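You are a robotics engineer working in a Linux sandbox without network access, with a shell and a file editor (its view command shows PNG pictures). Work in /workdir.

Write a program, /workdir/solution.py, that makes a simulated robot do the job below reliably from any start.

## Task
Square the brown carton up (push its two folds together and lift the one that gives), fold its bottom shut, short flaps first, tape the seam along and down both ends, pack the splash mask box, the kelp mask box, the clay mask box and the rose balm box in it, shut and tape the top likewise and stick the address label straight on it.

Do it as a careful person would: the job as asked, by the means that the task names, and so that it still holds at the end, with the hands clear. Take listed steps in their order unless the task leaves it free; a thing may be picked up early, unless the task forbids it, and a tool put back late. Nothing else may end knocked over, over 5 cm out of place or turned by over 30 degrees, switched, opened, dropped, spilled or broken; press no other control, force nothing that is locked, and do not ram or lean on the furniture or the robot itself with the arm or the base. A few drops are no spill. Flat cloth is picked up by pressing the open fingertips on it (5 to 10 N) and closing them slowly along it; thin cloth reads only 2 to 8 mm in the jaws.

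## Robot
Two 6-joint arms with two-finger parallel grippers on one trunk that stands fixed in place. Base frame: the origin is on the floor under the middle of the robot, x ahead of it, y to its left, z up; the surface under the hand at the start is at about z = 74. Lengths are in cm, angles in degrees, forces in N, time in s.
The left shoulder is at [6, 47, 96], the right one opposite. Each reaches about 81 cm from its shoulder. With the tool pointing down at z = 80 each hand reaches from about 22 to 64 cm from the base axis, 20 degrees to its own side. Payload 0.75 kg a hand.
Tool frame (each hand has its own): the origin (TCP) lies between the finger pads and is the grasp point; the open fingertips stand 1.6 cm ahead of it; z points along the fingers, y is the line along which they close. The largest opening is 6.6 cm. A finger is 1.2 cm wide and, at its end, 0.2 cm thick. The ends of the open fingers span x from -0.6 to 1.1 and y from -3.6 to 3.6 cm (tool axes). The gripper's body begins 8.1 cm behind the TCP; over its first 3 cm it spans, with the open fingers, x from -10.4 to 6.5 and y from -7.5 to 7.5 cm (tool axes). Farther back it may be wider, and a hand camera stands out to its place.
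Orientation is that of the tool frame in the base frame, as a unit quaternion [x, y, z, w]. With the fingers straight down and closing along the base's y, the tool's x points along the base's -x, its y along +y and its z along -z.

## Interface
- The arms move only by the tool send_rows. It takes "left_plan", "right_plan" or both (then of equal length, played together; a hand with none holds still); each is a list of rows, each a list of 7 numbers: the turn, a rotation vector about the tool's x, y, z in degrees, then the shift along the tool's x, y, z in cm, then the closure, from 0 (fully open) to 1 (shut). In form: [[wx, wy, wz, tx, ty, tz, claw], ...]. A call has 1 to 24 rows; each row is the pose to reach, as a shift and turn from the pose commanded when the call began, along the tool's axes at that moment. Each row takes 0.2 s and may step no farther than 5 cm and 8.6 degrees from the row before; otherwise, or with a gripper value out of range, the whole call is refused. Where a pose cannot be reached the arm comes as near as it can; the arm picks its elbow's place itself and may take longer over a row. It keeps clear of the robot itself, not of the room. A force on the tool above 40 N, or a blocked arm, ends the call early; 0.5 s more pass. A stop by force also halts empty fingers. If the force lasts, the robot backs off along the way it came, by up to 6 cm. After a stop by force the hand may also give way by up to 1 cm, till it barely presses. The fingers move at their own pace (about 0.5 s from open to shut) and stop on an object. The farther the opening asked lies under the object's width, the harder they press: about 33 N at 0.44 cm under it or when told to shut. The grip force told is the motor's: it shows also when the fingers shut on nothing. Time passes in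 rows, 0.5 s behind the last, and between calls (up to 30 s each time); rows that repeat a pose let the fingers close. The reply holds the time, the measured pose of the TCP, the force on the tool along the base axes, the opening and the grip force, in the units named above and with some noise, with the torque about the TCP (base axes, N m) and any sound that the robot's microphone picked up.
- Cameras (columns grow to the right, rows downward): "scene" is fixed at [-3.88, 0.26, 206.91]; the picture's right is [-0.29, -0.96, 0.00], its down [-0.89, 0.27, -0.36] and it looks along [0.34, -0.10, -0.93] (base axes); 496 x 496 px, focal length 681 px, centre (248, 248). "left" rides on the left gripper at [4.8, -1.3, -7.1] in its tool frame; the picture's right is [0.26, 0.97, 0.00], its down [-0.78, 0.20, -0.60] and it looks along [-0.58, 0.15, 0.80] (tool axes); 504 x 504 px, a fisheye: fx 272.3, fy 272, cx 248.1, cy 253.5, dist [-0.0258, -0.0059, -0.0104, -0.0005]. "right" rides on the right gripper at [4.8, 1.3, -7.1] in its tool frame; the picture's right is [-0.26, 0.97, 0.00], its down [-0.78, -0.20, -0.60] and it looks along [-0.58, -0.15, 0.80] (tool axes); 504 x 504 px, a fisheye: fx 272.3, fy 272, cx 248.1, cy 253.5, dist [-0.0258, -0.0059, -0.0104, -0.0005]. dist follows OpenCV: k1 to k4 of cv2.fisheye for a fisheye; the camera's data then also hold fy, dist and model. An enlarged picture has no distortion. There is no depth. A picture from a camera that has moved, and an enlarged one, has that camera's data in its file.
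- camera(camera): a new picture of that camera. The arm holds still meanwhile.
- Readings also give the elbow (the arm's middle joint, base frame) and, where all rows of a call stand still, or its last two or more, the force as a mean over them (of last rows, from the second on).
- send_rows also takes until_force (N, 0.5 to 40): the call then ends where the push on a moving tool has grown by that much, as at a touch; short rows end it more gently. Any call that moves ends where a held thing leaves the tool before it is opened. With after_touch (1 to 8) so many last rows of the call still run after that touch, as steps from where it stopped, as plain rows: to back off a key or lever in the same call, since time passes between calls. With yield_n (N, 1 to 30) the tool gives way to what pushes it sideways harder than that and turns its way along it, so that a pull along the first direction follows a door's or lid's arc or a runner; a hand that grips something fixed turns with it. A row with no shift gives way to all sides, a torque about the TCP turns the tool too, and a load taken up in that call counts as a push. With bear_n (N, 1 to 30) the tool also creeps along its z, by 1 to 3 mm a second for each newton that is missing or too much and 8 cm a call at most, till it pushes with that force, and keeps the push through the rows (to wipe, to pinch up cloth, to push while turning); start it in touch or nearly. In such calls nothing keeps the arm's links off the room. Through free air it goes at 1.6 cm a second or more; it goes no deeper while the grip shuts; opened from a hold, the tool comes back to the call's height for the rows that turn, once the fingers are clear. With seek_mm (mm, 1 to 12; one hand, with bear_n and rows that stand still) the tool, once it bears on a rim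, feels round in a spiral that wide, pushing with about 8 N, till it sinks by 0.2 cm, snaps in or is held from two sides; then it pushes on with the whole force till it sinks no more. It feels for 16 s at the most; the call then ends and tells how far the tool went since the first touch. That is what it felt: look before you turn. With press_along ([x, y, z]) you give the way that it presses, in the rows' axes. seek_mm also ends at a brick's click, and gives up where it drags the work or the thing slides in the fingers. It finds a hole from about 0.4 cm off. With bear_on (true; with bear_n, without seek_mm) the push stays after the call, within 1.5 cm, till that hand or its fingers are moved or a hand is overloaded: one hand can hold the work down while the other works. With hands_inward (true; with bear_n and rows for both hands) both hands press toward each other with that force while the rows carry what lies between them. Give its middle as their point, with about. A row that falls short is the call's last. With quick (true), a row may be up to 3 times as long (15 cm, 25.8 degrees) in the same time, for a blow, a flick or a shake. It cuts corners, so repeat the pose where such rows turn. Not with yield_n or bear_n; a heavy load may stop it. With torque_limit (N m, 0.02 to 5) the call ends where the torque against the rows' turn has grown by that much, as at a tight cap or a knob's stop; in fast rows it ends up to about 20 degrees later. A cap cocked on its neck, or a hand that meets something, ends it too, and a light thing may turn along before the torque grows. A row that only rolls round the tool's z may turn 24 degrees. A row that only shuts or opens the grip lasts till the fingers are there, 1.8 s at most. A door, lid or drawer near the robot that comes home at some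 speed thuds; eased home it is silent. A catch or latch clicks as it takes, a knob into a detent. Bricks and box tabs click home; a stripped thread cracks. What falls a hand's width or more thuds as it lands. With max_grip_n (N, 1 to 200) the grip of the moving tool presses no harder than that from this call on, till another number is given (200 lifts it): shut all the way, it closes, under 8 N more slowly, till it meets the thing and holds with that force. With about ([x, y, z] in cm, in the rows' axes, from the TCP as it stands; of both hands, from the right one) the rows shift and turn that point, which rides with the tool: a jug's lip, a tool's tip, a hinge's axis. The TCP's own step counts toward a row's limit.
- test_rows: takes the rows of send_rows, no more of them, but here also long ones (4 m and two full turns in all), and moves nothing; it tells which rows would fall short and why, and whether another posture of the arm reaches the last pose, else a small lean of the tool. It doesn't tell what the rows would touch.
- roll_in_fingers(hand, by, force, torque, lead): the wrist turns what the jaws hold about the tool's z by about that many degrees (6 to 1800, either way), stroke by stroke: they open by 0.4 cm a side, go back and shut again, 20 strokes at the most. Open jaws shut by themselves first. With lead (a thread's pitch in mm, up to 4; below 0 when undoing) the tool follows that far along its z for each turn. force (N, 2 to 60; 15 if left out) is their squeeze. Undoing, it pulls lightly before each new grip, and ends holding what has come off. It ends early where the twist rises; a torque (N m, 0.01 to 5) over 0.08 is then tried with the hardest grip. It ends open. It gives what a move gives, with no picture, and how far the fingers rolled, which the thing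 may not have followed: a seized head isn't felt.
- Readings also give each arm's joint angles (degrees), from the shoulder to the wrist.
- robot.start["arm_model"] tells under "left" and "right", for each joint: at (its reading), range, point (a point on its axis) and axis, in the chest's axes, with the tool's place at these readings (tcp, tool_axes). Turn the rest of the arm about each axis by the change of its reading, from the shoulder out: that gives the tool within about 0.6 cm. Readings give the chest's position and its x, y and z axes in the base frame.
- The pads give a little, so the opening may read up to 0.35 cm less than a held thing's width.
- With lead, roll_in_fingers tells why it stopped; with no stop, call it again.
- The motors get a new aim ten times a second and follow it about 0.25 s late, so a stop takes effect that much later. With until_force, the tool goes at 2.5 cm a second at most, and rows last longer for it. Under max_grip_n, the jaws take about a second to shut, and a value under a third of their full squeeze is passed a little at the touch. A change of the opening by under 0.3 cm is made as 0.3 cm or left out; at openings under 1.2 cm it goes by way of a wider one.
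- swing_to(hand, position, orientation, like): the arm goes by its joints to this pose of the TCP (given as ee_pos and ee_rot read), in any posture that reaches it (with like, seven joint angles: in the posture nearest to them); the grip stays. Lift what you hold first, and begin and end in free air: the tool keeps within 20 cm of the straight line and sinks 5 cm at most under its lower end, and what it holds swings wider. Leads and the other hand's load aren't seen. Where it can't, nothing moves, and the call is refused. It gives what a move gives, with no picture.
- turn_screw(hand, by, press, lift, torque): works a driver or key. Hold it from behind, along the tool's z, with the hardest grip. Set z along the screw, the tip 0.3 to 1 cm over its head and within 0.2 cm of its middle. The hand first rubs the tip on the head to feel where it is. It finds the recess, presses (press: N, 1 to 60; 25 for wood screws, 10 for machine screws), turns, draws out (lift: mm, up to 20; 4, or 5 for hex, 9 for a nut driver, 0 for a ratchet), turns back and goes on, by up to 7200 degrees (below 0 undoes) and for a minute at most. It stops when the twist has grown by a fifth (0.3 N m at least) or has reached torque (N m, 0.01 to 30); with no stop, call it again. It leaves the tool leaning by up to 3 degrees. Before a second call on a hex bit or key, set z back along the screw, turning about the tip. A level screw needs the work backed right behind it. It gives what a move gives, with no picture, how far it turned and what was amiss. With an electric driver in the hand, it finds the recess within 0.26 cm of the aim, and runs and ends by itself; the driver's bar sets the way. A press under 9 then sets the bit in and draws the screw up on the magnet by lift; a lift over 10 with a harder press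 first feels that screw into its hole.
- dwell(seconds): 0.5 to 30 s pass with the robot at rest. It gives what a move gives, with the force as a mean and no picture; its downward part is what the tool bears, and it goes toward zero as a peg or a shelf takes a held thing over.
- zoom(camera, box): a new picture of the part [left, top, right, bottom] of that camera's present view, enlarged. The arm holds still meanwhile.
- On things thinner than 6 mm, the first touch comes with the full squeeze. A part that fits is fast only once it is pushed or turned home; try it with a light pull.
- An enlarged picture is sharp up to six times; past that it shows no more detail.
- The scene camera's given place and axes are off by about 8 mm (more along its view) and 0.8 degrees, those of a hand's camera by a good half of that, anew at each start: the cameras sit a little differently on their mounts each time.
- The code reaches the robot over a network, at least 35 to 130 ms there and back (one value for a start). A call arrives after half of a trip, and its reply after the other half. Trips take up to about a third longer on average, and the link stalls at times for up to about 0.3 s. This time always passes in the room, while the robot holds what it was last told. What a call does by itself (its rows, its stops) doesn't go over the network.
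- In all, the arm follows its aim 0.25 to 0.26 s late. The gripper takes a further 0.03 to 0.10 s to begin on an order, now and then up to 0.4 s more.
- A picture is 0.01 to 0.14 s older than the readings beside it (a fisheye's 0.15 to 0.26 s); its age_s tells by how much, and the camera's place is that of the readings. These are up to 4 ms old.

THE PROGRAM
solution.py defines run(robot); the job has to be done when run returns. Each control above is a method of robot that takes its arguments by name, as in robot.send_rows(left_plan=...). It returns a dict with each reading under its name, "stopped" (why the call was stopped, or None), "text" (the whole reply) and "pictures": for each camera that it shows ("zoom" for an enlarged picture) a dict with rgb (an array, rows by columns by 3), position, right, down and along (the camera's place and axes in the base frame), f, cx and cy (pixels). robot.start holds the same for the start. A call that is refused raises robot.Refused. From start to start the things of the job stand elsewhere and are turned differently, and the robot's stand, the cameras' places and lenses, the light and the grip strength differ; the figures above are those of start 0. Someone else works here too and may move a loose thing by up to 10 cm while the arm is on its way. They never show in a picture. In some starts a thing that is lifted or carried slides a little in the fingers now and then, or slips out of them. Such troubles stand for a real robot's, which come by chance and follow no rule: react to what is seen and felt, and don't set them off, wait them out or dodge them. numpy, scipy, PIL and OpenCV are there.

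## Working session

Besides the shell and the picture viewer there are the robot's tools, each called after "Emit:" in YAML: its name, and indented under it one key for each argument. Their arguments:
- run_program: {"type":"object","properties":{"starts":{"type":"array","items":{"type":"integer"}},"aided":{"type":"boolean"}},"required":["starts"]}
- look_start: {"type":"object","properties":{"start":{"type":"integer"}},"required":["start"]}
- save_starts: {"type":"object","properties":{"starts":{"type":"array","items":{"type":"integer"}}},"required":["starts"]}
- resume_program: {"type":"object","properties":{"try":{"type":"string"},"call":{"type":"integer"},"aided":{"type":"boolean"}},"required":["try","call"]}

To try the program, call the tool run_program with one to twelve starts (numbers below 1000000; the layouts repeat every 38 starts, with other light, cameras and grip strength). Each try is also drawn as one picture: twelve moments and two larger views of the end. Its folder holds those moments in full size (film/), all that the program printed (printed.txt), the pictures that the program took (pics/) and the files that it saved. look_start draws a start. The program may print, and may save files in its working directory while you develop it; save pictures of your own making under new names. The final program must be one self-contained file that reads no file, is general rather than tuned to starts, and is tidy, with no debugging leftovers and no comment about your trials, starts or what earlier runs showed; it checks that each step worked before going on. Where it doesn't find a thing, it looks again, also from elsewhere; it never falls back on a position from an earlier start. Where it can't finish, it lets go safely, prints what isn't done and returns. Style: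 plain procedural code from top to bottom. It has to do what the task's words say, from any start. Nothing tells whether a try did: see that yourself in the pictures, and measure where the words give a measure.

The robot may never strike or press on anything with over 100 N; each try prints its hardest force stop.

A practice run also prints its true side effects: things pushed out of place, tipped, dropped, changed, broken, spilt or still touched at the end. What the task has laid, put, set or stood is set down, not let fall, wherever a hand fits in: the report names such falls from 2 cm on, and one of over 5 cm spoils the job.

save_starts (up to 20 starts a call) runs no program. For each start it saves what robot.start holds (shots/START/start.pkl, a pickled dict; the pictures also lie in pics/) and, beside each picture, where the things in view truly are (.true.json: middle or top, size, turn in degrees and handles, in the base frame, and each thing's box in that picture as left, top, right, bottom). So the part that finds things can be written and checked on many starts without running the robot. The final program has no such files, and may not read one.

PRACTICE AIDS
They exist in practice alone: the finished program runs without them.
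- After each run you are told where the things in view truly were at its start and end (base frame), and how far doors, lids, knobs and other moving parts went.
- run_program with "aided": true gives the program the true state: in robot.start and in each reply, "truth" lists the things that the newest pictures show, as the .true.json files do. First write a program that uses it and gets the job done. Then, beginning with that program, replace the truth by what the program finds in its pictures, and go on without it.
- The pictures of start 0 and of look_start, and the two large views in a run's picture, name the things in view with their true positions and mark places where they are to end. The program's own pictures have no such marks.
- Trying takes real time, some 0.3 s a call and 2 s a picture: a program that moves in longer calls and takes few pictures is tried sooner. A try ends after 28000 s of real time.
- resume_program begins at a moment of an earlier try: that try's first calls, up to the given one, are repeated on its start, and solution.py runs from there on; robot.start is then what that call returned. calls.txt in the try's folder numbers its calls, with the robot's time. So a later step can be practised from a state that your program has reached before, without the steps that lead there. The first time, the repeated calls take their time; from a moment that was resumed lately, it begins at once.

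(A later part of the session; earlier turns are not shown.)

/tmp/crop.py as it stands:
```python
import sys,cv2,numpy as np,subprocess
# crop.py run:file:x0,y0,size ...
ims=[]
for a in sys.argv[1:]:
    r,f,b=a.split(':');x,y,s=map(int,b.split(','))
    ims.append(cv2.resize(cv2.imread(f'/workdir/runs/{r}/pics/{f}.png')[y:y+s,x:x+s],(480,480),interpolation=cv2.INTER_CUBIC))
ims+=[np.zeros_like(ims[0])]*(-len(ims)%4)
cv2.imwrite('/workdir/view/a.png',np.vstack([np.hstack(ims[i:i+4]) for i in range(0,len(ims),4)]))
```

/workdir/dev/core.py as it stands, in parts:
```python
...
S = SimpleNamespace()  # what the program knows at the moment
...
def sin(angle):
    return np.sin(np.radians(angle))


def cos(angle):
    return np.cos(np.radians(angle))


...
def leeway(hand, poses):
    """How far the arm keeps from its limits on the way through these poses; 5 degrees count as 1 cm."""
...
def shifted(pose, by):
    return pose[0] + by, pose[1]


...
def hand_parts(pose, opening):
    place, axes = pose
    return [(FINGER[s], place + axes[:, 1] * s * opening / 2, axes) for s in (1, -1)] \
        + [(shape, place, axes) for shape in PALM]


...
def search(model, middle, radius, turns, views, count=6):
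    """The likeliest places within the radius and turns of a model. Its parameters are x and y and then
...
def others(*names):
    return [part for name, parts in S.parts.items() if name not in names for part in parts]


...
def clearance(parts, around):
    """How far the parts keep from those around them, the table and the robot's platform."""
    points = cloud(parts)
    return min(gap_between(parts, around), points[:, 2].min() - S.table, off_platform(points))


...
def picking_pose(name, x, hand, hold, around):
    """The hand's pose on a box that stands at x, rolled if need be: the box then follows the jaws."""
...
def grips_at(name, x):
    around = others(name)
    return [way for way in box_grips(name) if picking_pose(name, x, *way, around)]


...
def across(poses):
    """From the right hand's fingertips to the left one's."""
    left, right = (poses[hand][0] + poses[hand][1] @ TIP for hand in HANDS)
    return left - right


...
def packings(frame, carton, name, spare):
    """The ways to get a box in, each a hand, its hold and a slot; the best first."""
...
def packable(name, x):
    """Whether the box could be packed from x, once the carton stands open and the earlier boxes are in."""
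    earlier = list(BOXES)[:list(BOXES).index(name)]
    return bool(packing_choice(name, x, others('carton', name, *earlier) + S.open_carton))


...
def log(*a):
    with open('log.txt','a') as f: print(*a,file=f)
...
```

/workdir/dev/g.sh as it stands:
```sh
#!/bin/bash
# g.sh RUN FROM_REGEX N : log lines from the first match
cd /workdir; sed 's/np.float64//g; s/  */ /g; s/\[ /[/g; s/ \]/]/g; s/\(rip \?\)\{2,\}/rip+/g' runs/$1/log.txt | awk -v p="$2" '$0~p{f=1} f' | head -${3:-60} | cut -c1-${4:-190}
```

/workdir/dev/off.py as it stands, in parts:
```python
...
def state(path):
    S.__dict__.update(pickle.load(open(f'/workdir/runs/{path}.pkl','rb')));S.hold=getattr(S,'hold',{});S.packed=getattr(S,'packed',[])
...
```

```bash
cd /workdir; cat src/j_pack.py src/e_boxes.py
```

```text
# ---------------------------------------------------------------- packing

FLOOR = 2 * CARD
THICK = [block((-size / 2, size / 2), (-5, CARD / 2), heights)
         for size, heights in [(LENGTH, (-5.55, 5.55)), (BREADTH, (-5.2, 5.2))] * 2
         + [(LENGTH, (0, FLAP)), (BREADTH, (0, FLAP))] * 2]  # the walls and upper flaps, thickened outward
# each box's place across the carton, the box under it and its roll on the way in
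PLACES = {'splash mask box': (4.7, None, 20), 'kelp mask box': (-3.4, None, -16),
          'clay mask box': (3.95, 'splash mask box', 0), 'rose balm box': (-2.85, 'kelp mask box', 0)}


def slots(name):
    """Places for a box: along and across the carton, the height it stands at, its turn and its roll.
    Two go side by side on the floor, the others across them in the middle, where the short flaps
    don't sweep."""
    n, under, roll = PLACES[name]
    if under:
        return [(0, S.row * n, FLOOR + size_of(under)[2], 90, 0)]
    return [(u, S.row * n, FLOOR, 0, S.row * roll) for u in (0, 1.5, -1.5)]


def packing_way(frame, name, hand, slot, hold):
    """The hand's poses from over the carton down to the slot; a rolled box lands on its inner edge."""
    u, n, level, yaw, roll = slot
    edge = size_of(name) / 2 * vec(0, np.sign(roll), 1)
    box = vec(u, n, level + 0.1 + abs(roll) / 50 - STANCES['upright'] + edge[2]) - edge + turn(roll * X) @ edge
    last = attach(frame, attach((box, turn(roll * X) @ about_z(yaw)), hold))
    tip = last[0] + last[1] @ TIP + 4.5 * frame[1] @ turn(roll * X) @ Z
    return [leaning(hand, tip + up * Z, last[1], 1) for up in (15.5 - level, 8 - level / 2, 0)] + [last]


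def packing_room(carton, name, way, hold):
    """The room that the hand, opened a little, has to the long sides and to the packed boxes, along
    which it may slide, and to the short flaps, on which it would land; and the room of the held box."""
    shell = [(shape, *part[1:]) for shape, part in zip(THICK, carton)]
    boxes = [part for other in S.packed for part in S.parts[other]]
    hand = [part for pose in way for part in hand_parts(pose, size_of(name)[1] + 0.5)]
    held = [part for pose in way for part in placed(S.shape[name][0], *attach(pose, invert(hold)))]
    return vec(gap_between(hand, shell[::2]) + 0.5, gap_between(hand, boxes) + 0.5, gap_between(hand, shell[1::2]) / 2 - 0.5,
               min(gap_between(held, shell), gap_between(held[:-1], boxes)))


def packings(frame, carton, name, spare):
    """The ways to get a box in, each a hand, its hold and a slot; the best first."""
    results = []
    for hand, hold in box_grips(name, (0, 8, 16, 24)):
        ways = [(slot, packing_way(frame, name, hand, slot, hold)) for slot in slots(name)]
        rooms = [(np.minimum(packing_room(carton, name, way, hold), 0.3), slot) for slot, way in ways
                 if slack(hand, way[-1]) > spare and leeway(hand, way) > 0.5]
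        scores = [(room @ vec(1, 0.4, 1, 1) - 0.1 * abs(slot[0]), slot) for room, slot in rooms
                  if room.min() > -0.5 and room[2] > -0.25]
        if scores:
            results.append((max(scores)[0] - 0.001 * len(results), hand, hold, max(scores)[1]))
    return [result[1:] for result in sorted(results, key=lambda result: -result[0])]


def packing_choice(name, x, around):
    """The best way to pack a box that stands at x: its spot, turned by half a turn or not, and a packing."""
    return next(((spot, *option) for option in S.packings[name] for spot in (x, x + 180 * Z)
                 if picking_pose(name, spot, *option[:2], around)), None)


def packable(name, x):
    """Whether the box could be packed from x, once the carton stands open and the earlier boxes are in."""
    earlier = list(BOXES)[:list(BOXES).index(name)]
    return bool(packing_choice(name, x, others('carton', name, *earlier) + S.open_carton))


def put_in(name, hand, slot):
    """Sets the held box into its slot."""
    frame = carton_frame()
    way = packing_way(frame, name, hand, slot, S.hold[hand])
    travel(hand, way[0])
    go({hand: way[1:3]}, step=2)
    move({hand: way[3]}, step=0.8, hold=2)
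    status(hand, 'in') #dev
    if lag(hand)[2] < -2:
        S.barred.add((name, hand, *S.hold[hand][1].flat))
        move({hand: way[2::-1]}, step=1.5)
        raise Failed(f'the {name} does not go in')
    let_go(hand, 1 - (size_of(name)[1] + 0.55) / 6.6)
    move({hand: way[2::-1]}, step=1.5)
    S.shape[name] = S.shape[name][0], slot[2] + size_of(name)[2] / 2, None
    note(name, vec(*(frame[0] + frame[1] @ vec(*slot[:2], 0))[:2], S.spot['carton'][2] + slot[3]))
    S.packed.append(name)
    x, support = fit(model_of(name), S.spot[name], (1, 1, 5), see_carton(flaps=(0, 2)), others(name))
    log('packed', name, vec(*slot), 'expected', S.spot[name], 'seen', x, '%.2f' % support, truth().get(name, {}).get('centre')) #dev
    if support > 0.3:
        note(name, x)


def pack(name):
    """Packs a box; one that stands badly for that is first moved to a better spot, or the carton away from it."""
    for _ in range(8):
        if name in S.packed:
            return
        S.open_carton = S.parts['carton']
        S.packings[name] = packings(carton_frame(), S.open_carton, name, 0.6)
        best = packing_choice(name, S.spot[name], others(name))
        log('pack', name, len(S.packings[name]), best and (best[1], vec(*best[3]))) #dev
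        if best:
            note(name, best[0])
            if pick(name, *best[1:3]):
                put_in(name, best[1], best[3])
        elif not (shift_box(name, S.open_carton, packable) or hand_over(name) or drag_box(name)):
            away = S.spot['carton'] - S.spot[name][:3]
            if norm(away[:2]) > 27:
                break
            slide_carton(S.spot['carton'] + 3.5 * heading(yaw_of(away)))
    if name not in S.packed:
        raise Failed(f'the {name} could not be packed')


def pack_boxes():
    """Opens the carton wide where both hands reach into it and packs the boxes."""
    if max(S.upper[0], S.upper[2]) > -15:
        slide_carton(S.packing - SPIN)
    spread_flaps(S.packing)
    for name in BOXES:
        pack(name)
    for name in BOXES:
        S.parts[name] = []


# ---------------------------------------------------------------- moving the boxes

def workable(hand, pose, around, opening=6.4):
    """Whether the hand can come down to this pose."""
    return slack(hand, pose) > 0.8 and leeway(hand, [shifted(pose, 7 * Z), pose]) > 0.8 \
        and all(clearance(hand_parts(shifted(pose, up * Z), opening), around) > 0.2 for up in (0, 7, 3.5))


def holds(hand, size):
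    return abs(width(hand) - size + 0.15) < 0.6


def box_grips(name, tilts=(0, 15, 30, 42)):
    """Ways to hold a box, each a hand and its pose in the box's frame, the handiest first."""
    length, breadth, height = size_of(name)
    ways = [(hand, by_tip((height / 2 - dip) * Z, about_z(yaw) @ about_y(tilt) @ tool(-Z, X)))
            for dip in (2.2, 1.5) for tilt in sorted({*tilts, *(-vec(*tilts))}, key=abs)
            for yaw in range(0, 360, 90 if length == breadth else 180) for hand in HANDS]
    return [(hand, hold) for hand, hold in ways if (name, hand, *hold[1].flat) not in S.barred]


def picking_pose(name, x, hand, hold, around):
    """The hand's pose on a box that stands at x, rolled if need be: the box then follows the jaws."""
    tip, (_, breadth, height) = hold[0] + hold[1] @ TIP, size_of(name)
    dip, pivot = height / 2 - tip[2], np.cross(Z, hold[1][:, 1])
    for roll in (0, 8, -8, 16, -16, 24, -24):
        if breadth + dip * abs(sin(roll)) < 6.15 and dip - breadth / 2 * abs(sin(roll)) > 0.7:
            own = by_tip(tip - dip * sin(roll) / 2 * hold[1][:, 1], turn(roll * pivot) @ hold[1])
            pose = attach(on_table(name, x), own)
            if workable(hand, pose, around):
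                return pose
    return None


def approach(name, hand, pose):
    """Brings the hand near a pose on a thing and measures the thing from there. Returns the pose,
    corrected, or None if the thing has been moved."""
    seen = on_table(name, S.spot[name])
    travel(hand, shifted(pose, 7 * Z))
    if confirm(name, glance(seen[0], 20, hand)) and norm(S.spot[name][:2] - seen[0][:2]) < 1.5:
        return attach(on_table(name, S.spot[name]), attach(invert(seen), pose))
    return None


def pick(name, hand, hold):
    """Takes a box up. False if it had moved or was missed."""
    park(OTHER[hand])
    grip(hand, 0)
    pose = approach(name, hand, picking_pose(name, S.spot[name], hand, hold, others(name)))
    if not pose:
        return False
    reached = move({hand: shifted(pose, 4 * tool(pose[1][:, 1], Z)[:, 0])})
    settle(hand)
    if not (reached and move({hand: pose}, step=1.2)):
        S.barred.add((name, hand, *hold[1].flat))
    elif lag(hand)[2] > -0.9:
        settle(hand)
        grip(hand, 1)
        if holds(hand, size_of(name)[1]):
            S.hold[hand], S.load[hand], S.carrying[hand] = hold, placed(S.shape[name][0], *invert(hold)), name
            del S.parts[name]
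            shift(hand, 7 * Z, step=2.5)
            return True
    status(hand, 'missed') #dev
    grip(hand, 0)
    shift(hand, 7 * Z)
    return False


def let_go(hand, claw=0):
    S.load[hand], S.point[hand] = [], TIP
    S.carrying.pop(hand, None)
    grip(hand, claw)


def set_down(name, hand, x):
    """Stands the held box on the table at x, y and yaw."""
    pose = attach(on_table(name, x), S.hold[hand])
    travel(hand, shifted(pose, 7 * Z))
    go({hand: shifted(pose, 2.5 * Z)})
    move({hand: shifted(pose, -0.2 * Z)}, step=0.8)
    let_go(hand)
    note(name, x)
    shift(hand, 7 * Z)
    confirm(name, glance(pose[0], 18, hand))


def free_spots(name, keep_out):
    """Where a box could stand, the best first: roomy, near a hand and near where it is."""
    grid = np.stack(np.meshgrid(np.arange(S.near - 10, 76, 0.5), np.arange(S.span[0] - 10, S.span[1] + 10, 0.5),
                                S.table + vec(0.5, size_of(name)[2], LABEL_ON_FEEDER[2]), indexing='ij'), -1)
    spots = np.array(list(product(np.arange(S.near + 2, 64, 1.5), np.arange(*S.span, 1.5), range(0, 360, 30))))
    base = np.array(corners(*(np.linspace(-size / 2, size / 2, 2 + int(size / 2)) for size in size_of(name)[:2]), [0]))
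    points = np.einsum('nij,pj->npi', turn(spots[:, 2:] * Z), base)[..., :2] + spots[:, None, :2]
    cell = np.round((points - grid[0, 0, 0, :2]) * 2).astype(int)
    free, roomy = (gaps(grid[:, :, :levels], [part for part in parts if cloud([part])[:, 2].min() < S.table + 8])
                   .min(2)[cell[..., 0], cell[..., 1]].min(1) for parts, levels in ((keep_out, 2), (others(name), 3)))
    far = np.min([np.linalg.norm(spots[:, :2] - shoulder(hand)[:2], axis=1) for hand in HANDS], axis=0)
    cost = np.maximum(far - 52, 0) - 3 * np.minimum(roomy, 4.5) - np.minimum(free, 4) \
        + 0.2 * np.linalg.norm(spots[:, :2] - S.spot[name][:2], axis=1)
    keep = (free > 1.2) & (roomy > 1.2) & (points[..., 0].min(1) > S.near - 0.5) & (points[..., 1].max(1) < S.span[1])
    return spots[keep][np.argsort(cost[keep])]


def grips_at(name, x):
    around = others(name)
    return [way for way in box_grips(name) if picking_pose(name, x, *way, around)]


def shift_box(name, keep_out, suits=None):
    """Tries to move a box to a free spot that suits. False if there is none that it can be taken to."""
    around, ways = others(name), grips_at(name, S.spot[name])
    for x in free_spots(name, keep_out)[:1500] if ways else ():
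        way = next((way for way in ways if workable(way[0], attach(on_table(name, x), way[1]), around)), None)
        if way and (not suits or suits(name, x)):
            log('shift', name, way[0], S.spot[name], x, 'lasting' if suits else '') #dev
            if pick(name, *way):
                set_down(name, way[0], x)
            return True
    return False


def hand_over(name):
    """Tries to move a box that only the left hand reaches to where the right one can take it."""
    return {way[0] for way in grips_at(name, S.spot[name])} == {'left'} \
        and shift_box(name, [], lambda name, x: x[1] < 12 and sum(way[0] == 'right' for way in grips_at(name, x)) > 2)


def dragging_pose(name, hand, x, along, side):
    """The shut fingertips on top of a thing, so far along it, from the shoulder's side; either finger may be uppermost."""
    top = on_table(name, x)[0] + along * heading(x[2]) + (S.shape[name][1] + 0.2) * Z
    return leaning(hand, top, jaws(heading(yaw_of(top - shoulder(hand))) * sin(30) - cos(30) * Z, side * Z), 1.5)


def drag(name, grips, weight=0):
    """Tries to draw a thing that can't be picked up to where there are grips on it. False if there is no way."""
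    start, around = S.spot[name], others(name)
    ends = (size_of(name)[0] / 2 - 1.8) * vec(0, 1, -1) if name in BOXES else [0]
    yaws = sorted(range(40, 321, 20), key=lambda yaw: abs(yaw - 180))
    for touch, distance, yaw, hand in product(product(ends, (1, -1)), (5, 8, 11, 15, 20, 26), yaws, HANDS):
        spots = [np.r_[start[:3] + distance * share * heading(yaw), start[3:]] for share in np.linspace(0, 1, 5)]
        if all(workable(hand, dragging_pose(name, hand, x, *touch), around, 0) for x in spots[::2]) \
                and all(gap_between([part for x in spots[1:] for part in model_of(name)(x)], parts)
                        > min(0.8, gap_between(S.parts[name], parts)) for own, parts in S.parts.items() if own != name) \
                and spots[-1][0] > S.near + 2 and all(grips(x) for x in spots[3:]):
            log('drag', name, hand, start, spots[-1]) #dev
            park(OTHER[hand])
            grip(hand, 0)
            pose = approach(name, hand, dragging_pose(name, hand, start, *touch))
            if pose:
                down = -(3 + 2.5 * weight) * Z
                grip(hand, 1)
                go({hand: shifted(pose, 1.2 * Z)})
                move({hand: pose}, step=0.5, hold=2, pushes={hand: down})
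                move({hand: dragging_pose(name, hand, spots[-1], *touch)}, step=1, hold=1,
                     pushes={hand: down + 1.5 * weight * heading(yaw)})
                status(hand, 'dragged') #dev
                ease(hand)
                shift(hand, 7 * Z)
                note(name, spots[-1])
                grip(hand, 0)
                confirm(name, glance(on_table(name, spots[-1])[0], 18, hand))
            return True
    return False


def drag_box(name):
    return drag(name, lambda x: grips_at(name, x))
```

```bash
cd /workdir; cat > /tmp/sf.py <<'E'
import glob,re
for r in sorted(glob.glob('/workdir/runs/1[123][0-9]_start*')):
    try: L=open(r+'/log.txt').read().split('\n')
    except: continue
    step=None;out=[]
    for i,l in enumerate(L):
        if l.startswith('=='): step=l.split()[1]
        if l.startswith('crease short'):
            blk=L[i+1:i+12]
            t=[b for b in blk if ' C[' in b];see=[b for b in blk if b.startswith('see')]
            e='t' if step=='7' else 'b'
            f=lambda s:'/'.join((re.search(k+e+r'f=(-?\d+)',s) or [0,'?'])[1] for k in 'lr')
            if len(t)>1 and see:
                m=re.search(r'corner ([\d.]+) \[(.*?)\]',see[0]);u=m[2].split()
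                out.append(f"{e}:{f(t[0])}>{f(t[1])}(m{u[1]}{u[3]} c{m[1]})")
        if l.startswith('crease long'):
            out.append('L'+'!'*sum('force on the tool' in b for b in L[i+1:i+5]))
    if out: print(r[14:],' '.join(out)[:230])
E
python3 /tmp/sf.py
```

```text
110_start10 b:148/148>90/92(m90.88. c89.8) L t:135/135>82/82(m82.81. c91.8) L
110_start13 b:146/148>89/91(m92.88. c90.5) L t:135/148>82/92(m84.92. c90.7) L
110_start19 b:147/146>89/92(m91.88. c91.1) L t:135/135>82/82(m83.82. c92.4) L
110_start28 b:149/145>91/91(m91.90. c91.8) L t:135/135>82/82(m83.82. c90.2) L
110_start36 b:150/148>91/92(m91.89. c90.5) L t:135/135>82/82(m83.82. c91.3) L
110_start4 b:148/146>90/91(m91.88. c90.5) L t:135/135>82/82(m83.82. c92.3) L
110_start5 b:150/148>90/92(m90.89. c90.4) L
115_start10 b:149/149>91/92(m90.89. c91.4) L t:135/135>82/82(m82.81. c91.6) L
115_start13 b:151/148>90/91(m91.90. c91.2) L t:135/135>82/82(m84.82. c90.5) L
115_start19 b:149/147>90/91(m92.89. c92.2) L t:135/135>82/82(m83.81. c90.3) L L
115_start2 b:149/148>91/92(m90.89. c92.0) L
115_start22 b:149/150>90/91(m91.89. c91.8) L t:135/135>82/82(m84.82. c90.9) L
115_start5 b:151/146>91/91(m90.90. c92.4) L t:135/135>82/82(m83.82. c90.7) L
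115_start7 b:150/146>91/91(m90.88. c91.2) L t:135/135>82/82(m82.80. c91.1) L
123_start117 b:150/145>91/91(m90.89. c90.0) L
123_start122 b:146/144>90/89(m89.89. c90.4) L t:135/135>82/82(m82.83. c92.6) L
123_start125 b:150/145>91/90(m91.89. c92.3) L t:135/135>82/82(m83.82. c90.4) L
123_start126 b:146/151>89/92(m91.85. c90.7) L t:135/135>82/82(m83.80. c92.2) L
123_start128 b:151/150>92/92(m90.88. c90.4) L t:135/135>82/82(m81.81. c92.3) L
123_start129 b:150/144>92/91(m91.91. c89.9) L t:135/135>82/82(m83.82. c90.8) L
123_start130 b:150/147>91/91(m91.89. c92.1) L t:135/135>82/82(m83.81. c91.1) L
123_start132 b:149/146>90/91(m90.88. c92.8) L t:135/135>82/82(m82.81. c90.2) L!
123_start134 b:149/148>92/91(m90.91. c91.8) L t:135/135>82/82(m82.84. c90.5) L
130_start114 b:149/148>92/91(m90.91. c92.0) L t:135/135>82/82(m82.83. c91.5) L
130_start117 b:149/150>91/91(m91.89. c91.9) L
130_start135 b:144/151>86/92(m92.86. c89.7) L
130_start137 b:150/149>91/91(m91.89. c92.0) L t:128/128>82/77(m83.77. c91.9) L!!!! L!!!! L!!!! L!!!! L!!! L!!! t:82/77>82/77(m82.76. c90.5) L!!!! L!!!! L!!!! L!!!! L!!! L!!!
130_start138 b:150/148>90/91(m91.88. c91.7) L t:135/135>82/82(m83.80. c91.1) L L
130_start139 b:152/147>92/91(m91.83. c90.5) L t:135/135>82/82(m83.82. c90.1) L L
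130_start140 b:142/150>86/91(m92.85. c91.7) L t:135/135>82/82(m84.83. c91.3) L
130_start141 b:148/148>90/91(m91.88. c92.4) L t:135/135>82/82(m83.80. c90.9) L
130_start143 b:149/145>90/91(m90.90. c89.8) L t:135/135>82/82(m82.82. c90.9) L
130_start144 b:151/148>92/91(m91.91. c92.1) L t:135/135>82/82(m82.92. c90.5) L!
130_start145 b:151/150>91/91(m91.90. c91.7) L t:135/135>82/82(m83.86. c90.4) L
130_start146 b:148/147>90/92(m90.88. c91.6) L t:135/135>82/82(m82.81. c90.3) L L
```

```bash
cd /workdir; grep -E "rose|TROUBLE|missed|^  !" runs/130_start117/log.txt | grep -v heard | cut -c1-190 | head -30; cat > /tmp/b.py <<'E'
exec(open('/workdir/dev/off.py').read())
state('130_start117/s5')
S.reply={'left_width':6.6,'right_width':6.6}
n='rose balm box';print(S.spot[n],S.near,packable(n,S.spot[n]),len(grips_at(n,S.spot[n])),S.barred)
for o in S.packings[n][:40]:
    for sp in (S.spot[n],S.spot[n]+180*Z):
        p=picking_pose(n,sp,*o[:2],others(n,'carton'))
        if p: print(o[0],p[1][:,2],p[1][:,0],'%.2f %.2f'%(leeway(o[0],[shifted(p,7*Z),p]),min(clearance(hand_parts(shifted(p,u*Z),6.4),others(n,'carton')) for u in (0,3.5,7))))
E
python3 /tmp/b.py
```

```text
find rose balm box [31.37 18.52 72.88] 0.64 next ['0.37'] cpu 48
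confirm 161.2 rose b True [31.37 18.5  72.92] d [-0.   -0.02  0.04] 0.64
missed t244.3 l tip[62.53  6.43 77.16] lag[-0.14  0.02 -0.99] r[-0.2 -0.3  0.3] push[0. 0. 0.] F[-6.8  2.   4.8] w6.56 q[ 33.  62.  47.  13.  38. 129.] 
shift rose balm box right [31.37 18.5  72.92] [ 25.19 -42.25 180.  ] lasting
confirm 292.9 rose b True [31.36 18.49 72.61] d [-0.01 -0.01 -0.31] 0.60
missed t297.9 r tip[32.43 18.67 77.47] lag[-1.07 -0.18 -1.7 ] r[ 1.6 -0.9 -0.8] push[0. 0. 0.] F[-2.9 -5.   4.9] w6.6 q[ 67.  59.  57.   9.  20. 168.] 
shift rose balm box right [31.36 18.49 72.61] [ 25.19 -42.25 180.  ] lasting
confirm 305.4 rose b True [31.43 18.65 73.07] d [0.07 0.16 0.46] 0.62
confirm 329.3 rose b True [ 24.99 -42.33 181.01] d [-0.2  -0.08  1.01] 0.66
pack rose balm box 0 None
TROUBLE the rose balm box could not be packed 1216.2
pack rose balm box 0 None
TROUBLE the rose balm box could not be packed 1246.2
pack rose balm box 0 None
TROUBLE the rose balm box could not be packed 1275.5
pack rose balm box 0 None
TROUBLE the rose balm box could not be packed 1306.1
[ 24.99 -42.33 181.01] 21.69115481875678 True 10 set()
right [ 0.  0. -1.] [-1.   -0.02  0.  ] 1.48 0.80
right [-0.14 -0.   -0.99] [-0.99 -0.02  0.14] 3.53 0.66
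right [ 0.  0. -1.] [-1.   -0.02  0.  ] 1.90 0.99
right [-0.14 -0.   -0.99] [-0.99 -0.02  0.14] 3.88 1.36
right [-0.13 -0.28 -0.95] [ 0.99 -0.02 -0.13] 5.30 0.35
right [ 0.  0. -1.] [-1.   -0.02  0.  ] 1.90 0.99
```

```bash
cd /workdir; dev/g.sh 130_start117 "== 6" 40 170 | grep -E "^(packed|see|pack )" | tail -11; grep -h "^packed" runs/130_*/log.txt runs/123_*/log.txt | python3 -c "
import sys,re,numpy as np
D={}
for l in sys.stdin:
    n=l.split()[1];a=[np.array(x.replace(',',' ').split(),float) for x in re.findall(r'\[(.*?)\]',l)]
    s,e,x=a[:3];yaw=np.radians(e[2]-s[3]);d=x[:2]-e[:2];u=np.array([np.cos(yaw),np.sin(yaw)]);v=np.array([-u[1],u[0]])
    D.setdefault(n,[]).append((d@u,d@v*np.sign(s[1]),x[2]-e[2]))
for n,v in D.items(): print(n,'across(out+):',np.round(np.array(v)[:,1],1),'yaw',np.round(np.array(v)[:,2]))
"
```

```text
see 1132.2 [36.62 -1.89 -25.29] corner 89.8 [-42. -0. -43. 0.] 0.64
packed splash mask box [0. 4.7 0.74 0. 20.] expected [38.64 2.37 -25.26] seen [38.04 2.01 -27.41] 0.77 [38.6, 2.1, 77.1]
pack kelp mask box 9 ('left', array([0. , -3.4 , 0.74, 0. , -16.]))
see 1174.4 [36.34 -2.33 -28.99] corner 89.7 [-42. -0. -35. -0.] 0.63
packed kelp mask box [0. -3.4 0.74 0. -16.] expected [35.16 -4.96 -25.29] seen [35.25 -4.81 -23.82] 0.66 [35.8, -4.8, 76.5]
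pack clay mask box 23 ('left', array([0. , 3.95, 5.44, 90. , 0.]))
see 1216.2 [36.34 -2.35 -28.98] corner 89.7 [-42. -0. -35. -0.] 0.63
packed clay mask box [0. 3.95 5.44 90. 0.] expected [38.26 1.12 61.01] seen [37.6 -0.77 62.83] 0.68 [38.2, -0.7, 81.7]
pack rose balm box 0 None
see 1246.2 [36.34 -2.35 -28.97] corner 89.7 [-42. -0. -35. 0.] 0.62
pack rose balm box 0 None
splash across(out+): [-0.7 -0.6  0.4 -0.8 -0.8  0.   0.4  0.3  0.3 -0.3 -0.1 -0.6  0.5  0.4
 -0.2  0.2  0.1 -0.6 -0.3 -0.2] yaw [ 0. -2.  1.  0.  0. -2.  0.  0.  1. -3.  0. -4. -0. -2. -1. -1. -1. -2.
  1. -2.]
kelp across(out+): [-0.6 -0.2 -0.4  0.2 -0.2 -0.7 -0.5 -0.8 -0.3  0.1  0.1 -0.4 -0.5  0.2
 -0.5 -0.8  0.2 -0.7 -0.6  0.1] yaw [ 0.  1. -1. -1.  1.  1. -0. -1. -0.  0. -2. -0.  1.  0.  0.  1.  0.  0.
  0. -0.]
clay across(out+): [-0.2 -2.   0.1  0.3  0.1  0.2 -0.1  0.4  0.2  0.2 -0.3  0.2  0.2  0.6
  0.4  0.4 -0.2 -0.   0.2 -0.2] yaw [-1.  2.  1.  0.  2. -0.  0. -2. -1. -1.  0.  1.  2.  0.  1.  2.  1.  1.
 -0.  0.]
rose across(out+): [ 0.3  0.1  0.3 -0.2  0.3  0.   0.1  0.1  0.5 -0.9 -0.1 -0.4  0.1  0.3
  0.3 -0.2  0.3  0.1] yaw [ 1.  1.  0.  1.  0.  2. -1. -1.  0.  1.  0.  1.  0. -1. -0. -1.  0.  0.]
```

```bash
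cd /workdir; dev/g.sh 130_start117 "packed splash" 14 190; grep -n "" runs/130_start117/calls.txt | awk '$2>1196 && $2<1217' | cut -d: -f2 | tr '\n' ';'; python3 - <<'E'
import glob,os
fs=sorted(glob.glob('/workdir/runs/130_start117/pics/*.png'),key=lambda f:int(os.path.basename(f).split('_')[0]))
print([os.path.basename(f)[:-4] for f in fs[-34:]])
E
```

```text
packed splash mask box [0. 4.7 0.74 0. 20.] expected [38.64 2.37 -25.26] seen [38.04 2.01 -27.41] 0.77 [38.6, 2.1, 77.1]
pack kelp mask box 9 ('left', array([0. , -3.4 , 0.74, 0. , -16.]))
confirm 1142.4 kelp m True [55.6 11.44 360.29] d [-0.02 -0.02 -0.01] 0.69
in t1161.3 l tip[35.31 -5.03 78.97] lag[0.14 0.69 -0.97] r[-1.2 -0.3 0.2] push[0. 0. 0.] F[-2.7 2.2 2.4] w5.64 q[57. 48. 66. 12. 50. 26.] 
see 1174.4 [36.34 -2.33 -28.99] corner 89.7 [-42. -0. -35. -0.] 0.63
 true 1174.4 C[33.1, -9.0, 79.7]y151t90 fbf=90 ftf=-41 ktf=-33 kw=90 lw=90 rbf=90 rw=90
packed kelp mask box [0. -3.4 0.74 0. -16.] expected [35.16 -4.96 -25.29] seen [35.25 -4.81 -23.82] 0.66 [35.8, -4.8, 76.5]
pack clay mask box 23 ('left', array([0. , 3.95, 5.44, 90. , 0.]))
confirm 1184.3 clay m True [34.27 29.06 10.6] d [-0. -0.03 -0.73] 0.61
in t1204.0 l tip[38.22 -0.01 83.5] lag[0.04 1.14 -1.49] r[-2.6 -0.8 -0.9] push[0. 0. 0.] F[-0.7 -3.5 6.] w5.54 q[56. 49. 52. 1. 76. -65.] 
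see 1216.2 [36.34 -2.35 -28.98] corner 89.7 [-42. -0. -35. -0.] 0.63
 true 1216.2 C[33.1, -9.0, 79.7]y151t90 fbf=90 ftf=-41 kbf=90 ktf=-33 kw=90 lw=90 rbf=90 rw=90
packed clay mask box [0. 3.95 5.44 90. 0.] expected [38.26 1.12 61.01] seen [37.6 -0.77 62.83] 0.68 [38.2, -0.7, 81.7]
pack rose balm box 0 None
851 1197.8 s send_rows;852 1199.6 s send_rows;853 1200.3 s send_rows;854 1201.1 s send_rows;855 1201.9 s send_rows;856 1204.0 s send_rows;857 1205.0 s send_rows;858 1207.8 s send_rows;859 1210.0 s send_rows;860 1211.0 s send_rows;861 1214.4 s send_rows;862 1215.2 s send_rows;863 1216.2 s dwell;864 1216.2 s zoom;865 1216.3 s camera;866 1216.4 s camera;['809_scene', '814_zoom', '815_left', '839_zoom', '840_left', '841_right', '842_scene', '843_scene', '848_zoom', '849_left', '872_zoom', '873_left', '874_right', '875_scene', '876_scene', '881_zoom', '882_left', '906_zoom', '907_left', '908_right', '909_scene', '910_scene', '927_zoom', '928_left', '929_right', '930_scene', '945_zoom', '946_left', '947_right', '948_scene', '965_zoom', '966_left', '967_right', '968_scene']
```

```bash
cd /workdir; python3 /tmp/crop.py 130_start117:839_zoom:100,100,300 130_start117:872_zoom:100,100,300 130_start117:906_zoom:100,100,300 130_start117:907_left:130,130,220; grep -h "^in t" runs/130_*/log.txt runs/123_*/log.txt | sed -E 's/.*lag\[(.*)\] r.*w([0-9.]+) .*/\2 \1/' | awk '{printf "%s:%.1f,%.1f ", $1, sqrt($2*$2+$3*$3), $4}'
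```

```text
4.66:0.4,-0.7 5.37:0.2,-0.4 5.54:0.3,-0.4 4.66:0.3,-0.9 4.66:0.1,-0.1 5.64:0.7,-1.0 5.54:1.1,-1.5 4.65:0.2,-0.4 3.47:0.3,-0.3 5.53:0.0,-0.1 4.63:0.3,-0.6 4.82:0.4,-0.8 5.35:0.6,-0.6 5.57:0.2,-0.4 4.66:0.4,-0.7 4.65:0.5,-0.5 5.58:0.5,-0.5 5.52:0.5,-0.1 4.8:0.3,-0.3 4.65:0.2,-0.3 5.36:0.2,0.2 5.54:0.3,-0.2 4.65:0.1,-0.4 4.66:0.4,-0.5 5.33:0.1,0.1 5.51:0.1,-0.5 4.62:0.5,-0.5 4.66:0.1,-0.2 5.65:0.1,-0.0 5.86:0.2,-0.8 4.64:0.3,-0.1 4.64:0.3,-0.3 5.33:0.2,-0.0 5.54:0.3,-0.4 4.82:0.5,-0.9 4.66:0.4,-0.2 5.33:0.5,-1.0 5.53:0.3,-1.1 4.63:0.4,-0.8 4.65:0.2,-0.0 5.38:0.2,-0.0 5.55:0.2,-0.4 4.68:0.9,-0.1 4.66:0.3,0.4 5.54:0.2,-0.4 5.54:0.1,-0.4 4.64:0.2,-0.5 5.51:0.2,-0.6 5.54:0.1,-0.4 4.62:0.2,-0.1 4.64:0.3,-0.3 5.34:0.4,-0.4 5.54:0.4,-0.3 4.64:0.5,-0.1 4.66:0.3,-0.7 5.33:0.5,-0.6 5.54:0.1,-0.5 4.62:0.1,-0.7 4.67:0.5,-0.4 5.76:0.4,-0.6 5.66:0.1,-0.1 4.67:0.4,-0.2 4.65:0.3,-0.6 5.32:0.3,-0.6 5.53:0.1,-0.3 4.97:0.3,-0.5 4.65:0.2,-0.5 5.69:0.1,-0.4 5.54:0.3,-0.2 4.63:0.1,0.0 4.65:0.2,-0.4 5.33:0.1,-0.0 5.52:0.1,-0.5 4.62:0.6,-0.8 4.65:0.3,-0.3 5.33:0.3,-0.3 5.52:0.1,-0.5 4.8:0.2,-0.5 
```

View /workdir/view/a.png

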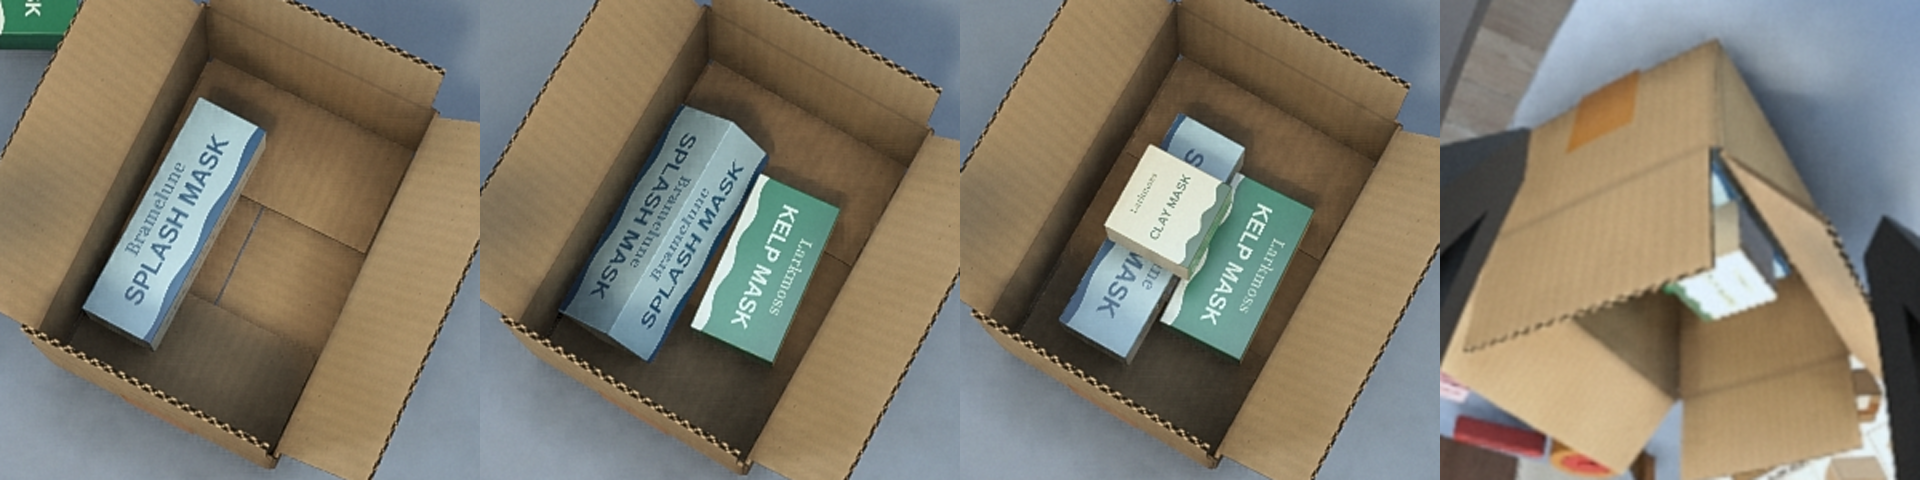

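```bash
cd /workdir; for r in runs/123_* runs/130_*; do grep -B1 -A3 -h "^missed" $r/log.txt | grep -E "^(missed|confirm|find)" | sed "s/^/${r:14} /" | cut -c1-175; done; echo; cat runs/123_*/log.txt runs/130_*/log.txt | grep -cE "^(shift|pack .* \()"
```

```text
117 confirm 237.6 kelp m True [ 62.21   6.41 107.02] d [ 0.01  0.01 -0.13] 0.68
117 missed t242.5 l tip[62.79  6.44 77.39] lag[-0.38  0.03 -1.24] r[-0.7 -0.8 -0.3] push[0. 0. 0.] F[-7.4  1.7  5.5] w6.56 q[ 33.  62.  47.  14.  38. 127.] 
117 confirm 255.1 kelp m True [ 62.42   6.42 107.28] d [0.21 0.01 0.26] 0.70
117 confirm 276.0 kelp m True [ 57.08  11.49 179.88] d [ 0.39 -0.28 -0.12] 0.70
117 confirm 293.0 rose b True [31.35 18.48 72.32] d [-0.02 -0.02 -0.81] 0.60
117 missed t297.8 r tip[31.3  18.88 76.67] lag[ 0.05 -0.41 -0.92] r[ 0.9 -0.2  0.2] push[0. 0. 0.] F[-1.2 -3.6  0.6] w6.6 q[ 68.  60.  57.   9.  21. 168.] 
117 confirm 307.3 rose b True [31.38 18.48 72.83] d [0.02 0.   0.51] 0.62
117 confirm 329.9 rose b True [ 25.35 -42.   181.16] d [0.15 0.23 1.16] 0.68
117 confirm 1189.0 kelp m True [ 57.07  11.43 359.7 ] d [-0.02 -0.06 -0.17] 0.72
117 missed t1193.8 l tip[57.62 10.46 78.42] lag[-0.56  0.86 -2.27] r[-1.4 -1.7 -0.1] push[0. 0. 0.] F[-8.   6.5 12.1] w6.6 q[34. 61. 41.  3. 65. 34.] 
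117 confirm 1199.5 kelp m True [ 57.56  11.08 359.72] d [ 0.49 -0.35  0.01] 0.71
117 missed t1204.3 l tip[57.86 10.4  78.42] lag[-0.3   0.58 -2.27] r[-0.9 -1.9  0.1] push[0. 0. 0.] F[-4.6  3.8  7.1] w6.6 q[34. 62. 39.  2. 67. 34.] 
117 confirm 1210.0 kelp m True [ 57.67  11.   359.48] d [ 0.11 -0.08 -0.24] 0.71
126 confirm 455.8 splash True [54.38  4.04  0.13] d [ 0.01 -0.04  0.16] 0.71
126 missed t462.8 r tip[54.41  4.63 76.34] lag[-0.03 -0.15 -0.14] r[-0.1 -0.6  0.9] push[0. 0. 0.] F[-2.6 -2.8  8.5] w5.54 q[  50.   64.   46.  -16.   33. -115.] 
126 confirm 479.7 splash True [54.37  4.52  0.12] d [-0.01  0.48 -0.  ] 0.70
126 confirm 503.3 splash True [ 40.28  26.3  179.38] d [-0.08 -0.39 -0.62] 0.64
117 confirm 239.8 kelp m True [ 62.19   6.39 107.09] d [-0.01  0.02 -0.06] 0.69
117 missed t244.3 l tip[62.53  6.43 77.16] lag[-0.14  0.02 -0.99] r[-0.2 -0.3  0.3] push[0. 0. 0.] F[-6.8  2.   4.8] w6.56 q[ 33.  62.  47.  13.  38. 129.] 
117 confirm 256.8 kelp m True [ 62.3    6.41 107.56] d [0.11 0.02 0.47] 0.69
117 confirm 276.1 kelp m True [ 55.62  11.47 180.29] d [ 0.43 -0.28  0.29] 0.70
117 confirm 292.9 rose b True [31.36 18.49 72.61] d [-0.01 -0.01 -0.31] 0.60
117 missed t297.9 r tip[32.43 18.67 77.47] lag[-1.07 -0.18 -1.7 ] r[ 1.6 -0.9 -0.8] push[0. 0. 0.] F[-2.9 -5.   4.9] w6.6 q[ 67.  59.  57.   9.  20. 168.] 
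117 confirm 305.4 rose b True [31.43 18.65 73.07] d [0.07 0.16 0.46] 0.62
117 confirm 329.3 rose b True [ 24.99 -42.33 181.01] d [-0.2  -0.08  1.01] 0.66
135 confirm 216.3 splash True [ 51.3   -0.39 157.84] d [-0.04 -0.16 -0.09] 0.70
135 missed t225.9 r tip[51.62  0.05 77.21] lag[-0.15 -0.03 -0.77] r[ 0.4 -0.2  0.1] push[0. 0. 0.] F[3.3 2.8 2. ] w5.15 q[42. 60. 48. 13. 51. 58.] 
135 confirm 232.9 splash True [ 51.73   0.21 157.63] d [ 0.43  0.6  -0.21] 0.71
135 confirm 256.5 splash True [ 34.4  -50.82 269.44] d [ 0.35  0.23 -0.56] 0.63
137 confirm 252.9 kelp m True [ 58.8    9.25 170.23] d [ 0.03  0.06 -0.35] 0.68
137 missed t258.1 l tip[59.15  9.   76.99] lag[-0.37  0.15 -0.98] r[-0.1 -0.8 -0.1] push[0. 0. 0.] F[-1.6  1.2  0.7] w6.59 q[35. 64. 37.  0. 61. 26.] 
137 confirm 265.1 kelp m True [ 58.78   9.24 170.2 ] d [-0.01 -0.01 -0.02] 0.67
137 confirm 286.4 kelp m True [ 51.    31.97 179.91] d [ 0.09  0.06 -0.09] 0.66
137 confirm 1158.1 kelp m True [ 51.01  32.44 181.41] d [0.01 0.48 1.5 ] 0.58
137 missed t1161.6 l tip[51.14 31.34 77.31] lag[-0.13  1.1  -1.3 ] r[-1.2 -1.2 -0.8] push[0. 0. 0.] F[-2.3 -4.  14.8] w6.59 q[  18.   41.   80.    4.   64. -164.] 
137 find kelp mask box [50.74 30.2   5.06 -0.06 -0.35 -0.71] 0.74 next ['0.40'] cpu 100
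137 confirm 1194.3 kelp m False [50.74 30.2   5.06] d [  -0.27   -2.24 -176.35] 0.30
139 confirm 277.1 rose b True [34.23 17.32  7.92] d [-0.   -0.11 -0.36] 0.64
139 missed t285.0 l tip[34.18 17.37 75.13] lag[ 0.05 -0.05  0.02] r[ 0.4 -0.2 -0.7] push[0. 0. 0.] F[ 0.5 -0.1 -1.9] w0.0 q[  47.   31.  107.   -1.   43. -126.] 
139 find rose balm box [34.68 10.03 14.91  0.05  0.28 -4.09] 0.73 next ['0.42'] cpu 66
139 confirm 319.5 rose b False [34.68 10.03 14.91] d [ 0.45 -7.29  6.99] 0.36
139 confirm 388.9 kelp m True [ 57.29   7.92 174.72] d [-0.01  0.06  0.07] 0.65
139 missed t393.9 l tip[57.54  7.22 76.58] lag[-0.25  0.7  -1.03] r[-1.3 -1.1 -0.4] push[0. 0. 0.] F[-0.3 -0.2  0.2] w6.57 q[ 43.  57.  57. -26.  43.  53.] 
139 confirm 400.9 kelp m True [ 57.36   8.68 174.13] d [ 0.07  0.76 -0.58] 0.64
139 confirm 424.3 kelp m True [47.9  13.73 89.12] d [ 0.09  0.26 -0.88] 0.66
141 confirm 296.1 splash True [ 39.46  10.4  169.25] d [ 0.05 -0.01 -0.03] 0.73
141 missed t305.1 r tip[39.66 10.9  76.79] lag[-0.12 -0.06 -0.51] r[ 0.3  0.  -0.1] push[0. 0. 0.] F[-2.  -4.1  5.2] w5.4 q[57. 64. 39. 11. 54. 63.] 
141 confirm 312.8 splash True [ 39.64  10.98 169.02] d [ 0.18  0.58 -0.23] 0.74
141 missed t318.4 r tip[39.9  11.6  76.74] lag[-0.17 -0.18 -0.45] r[ 0.1 -0.  -0.1] push[0. 0. 0.] F[-1.9 -6.1  4.6] w5.22 q[57. 68. 33. 11. 57. 64.] 
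141 confirm 326.9 splash True [ 39.8   11.59 168.63] d [ 0.16  0.61 -0.4 ] 0.70
141 confirm 351.3 splash True [ 29.97 -42.09 268.37] d [ 0.47  0.14 -1.63] 0.69
143 confirm 328.5 rose b True [ 42.66   9.34 209.17] d [ 0.05 -0.24 -0.33] 0.61
143 missed t333.7 r tip[42.93  9.58 76.01] lag[-0.27 -0.24 -0.99] r[ 1.2 -0.8  0. ] push[0. 0. 0.] F[0.5 1.3 1.3] w6.6 q[ 62.  63.  45. -22.  46.  44.] 
143 confirm 345.4 rose b True [ 42.67   9.33 209.37] d [ 0.   -0.02  0.2 ] 0.59
143 confirm 371.9 rose b True [ 39.83 -65.68 179.72] d [ 0.27 -0.42 -0.28] 0.60

189
```

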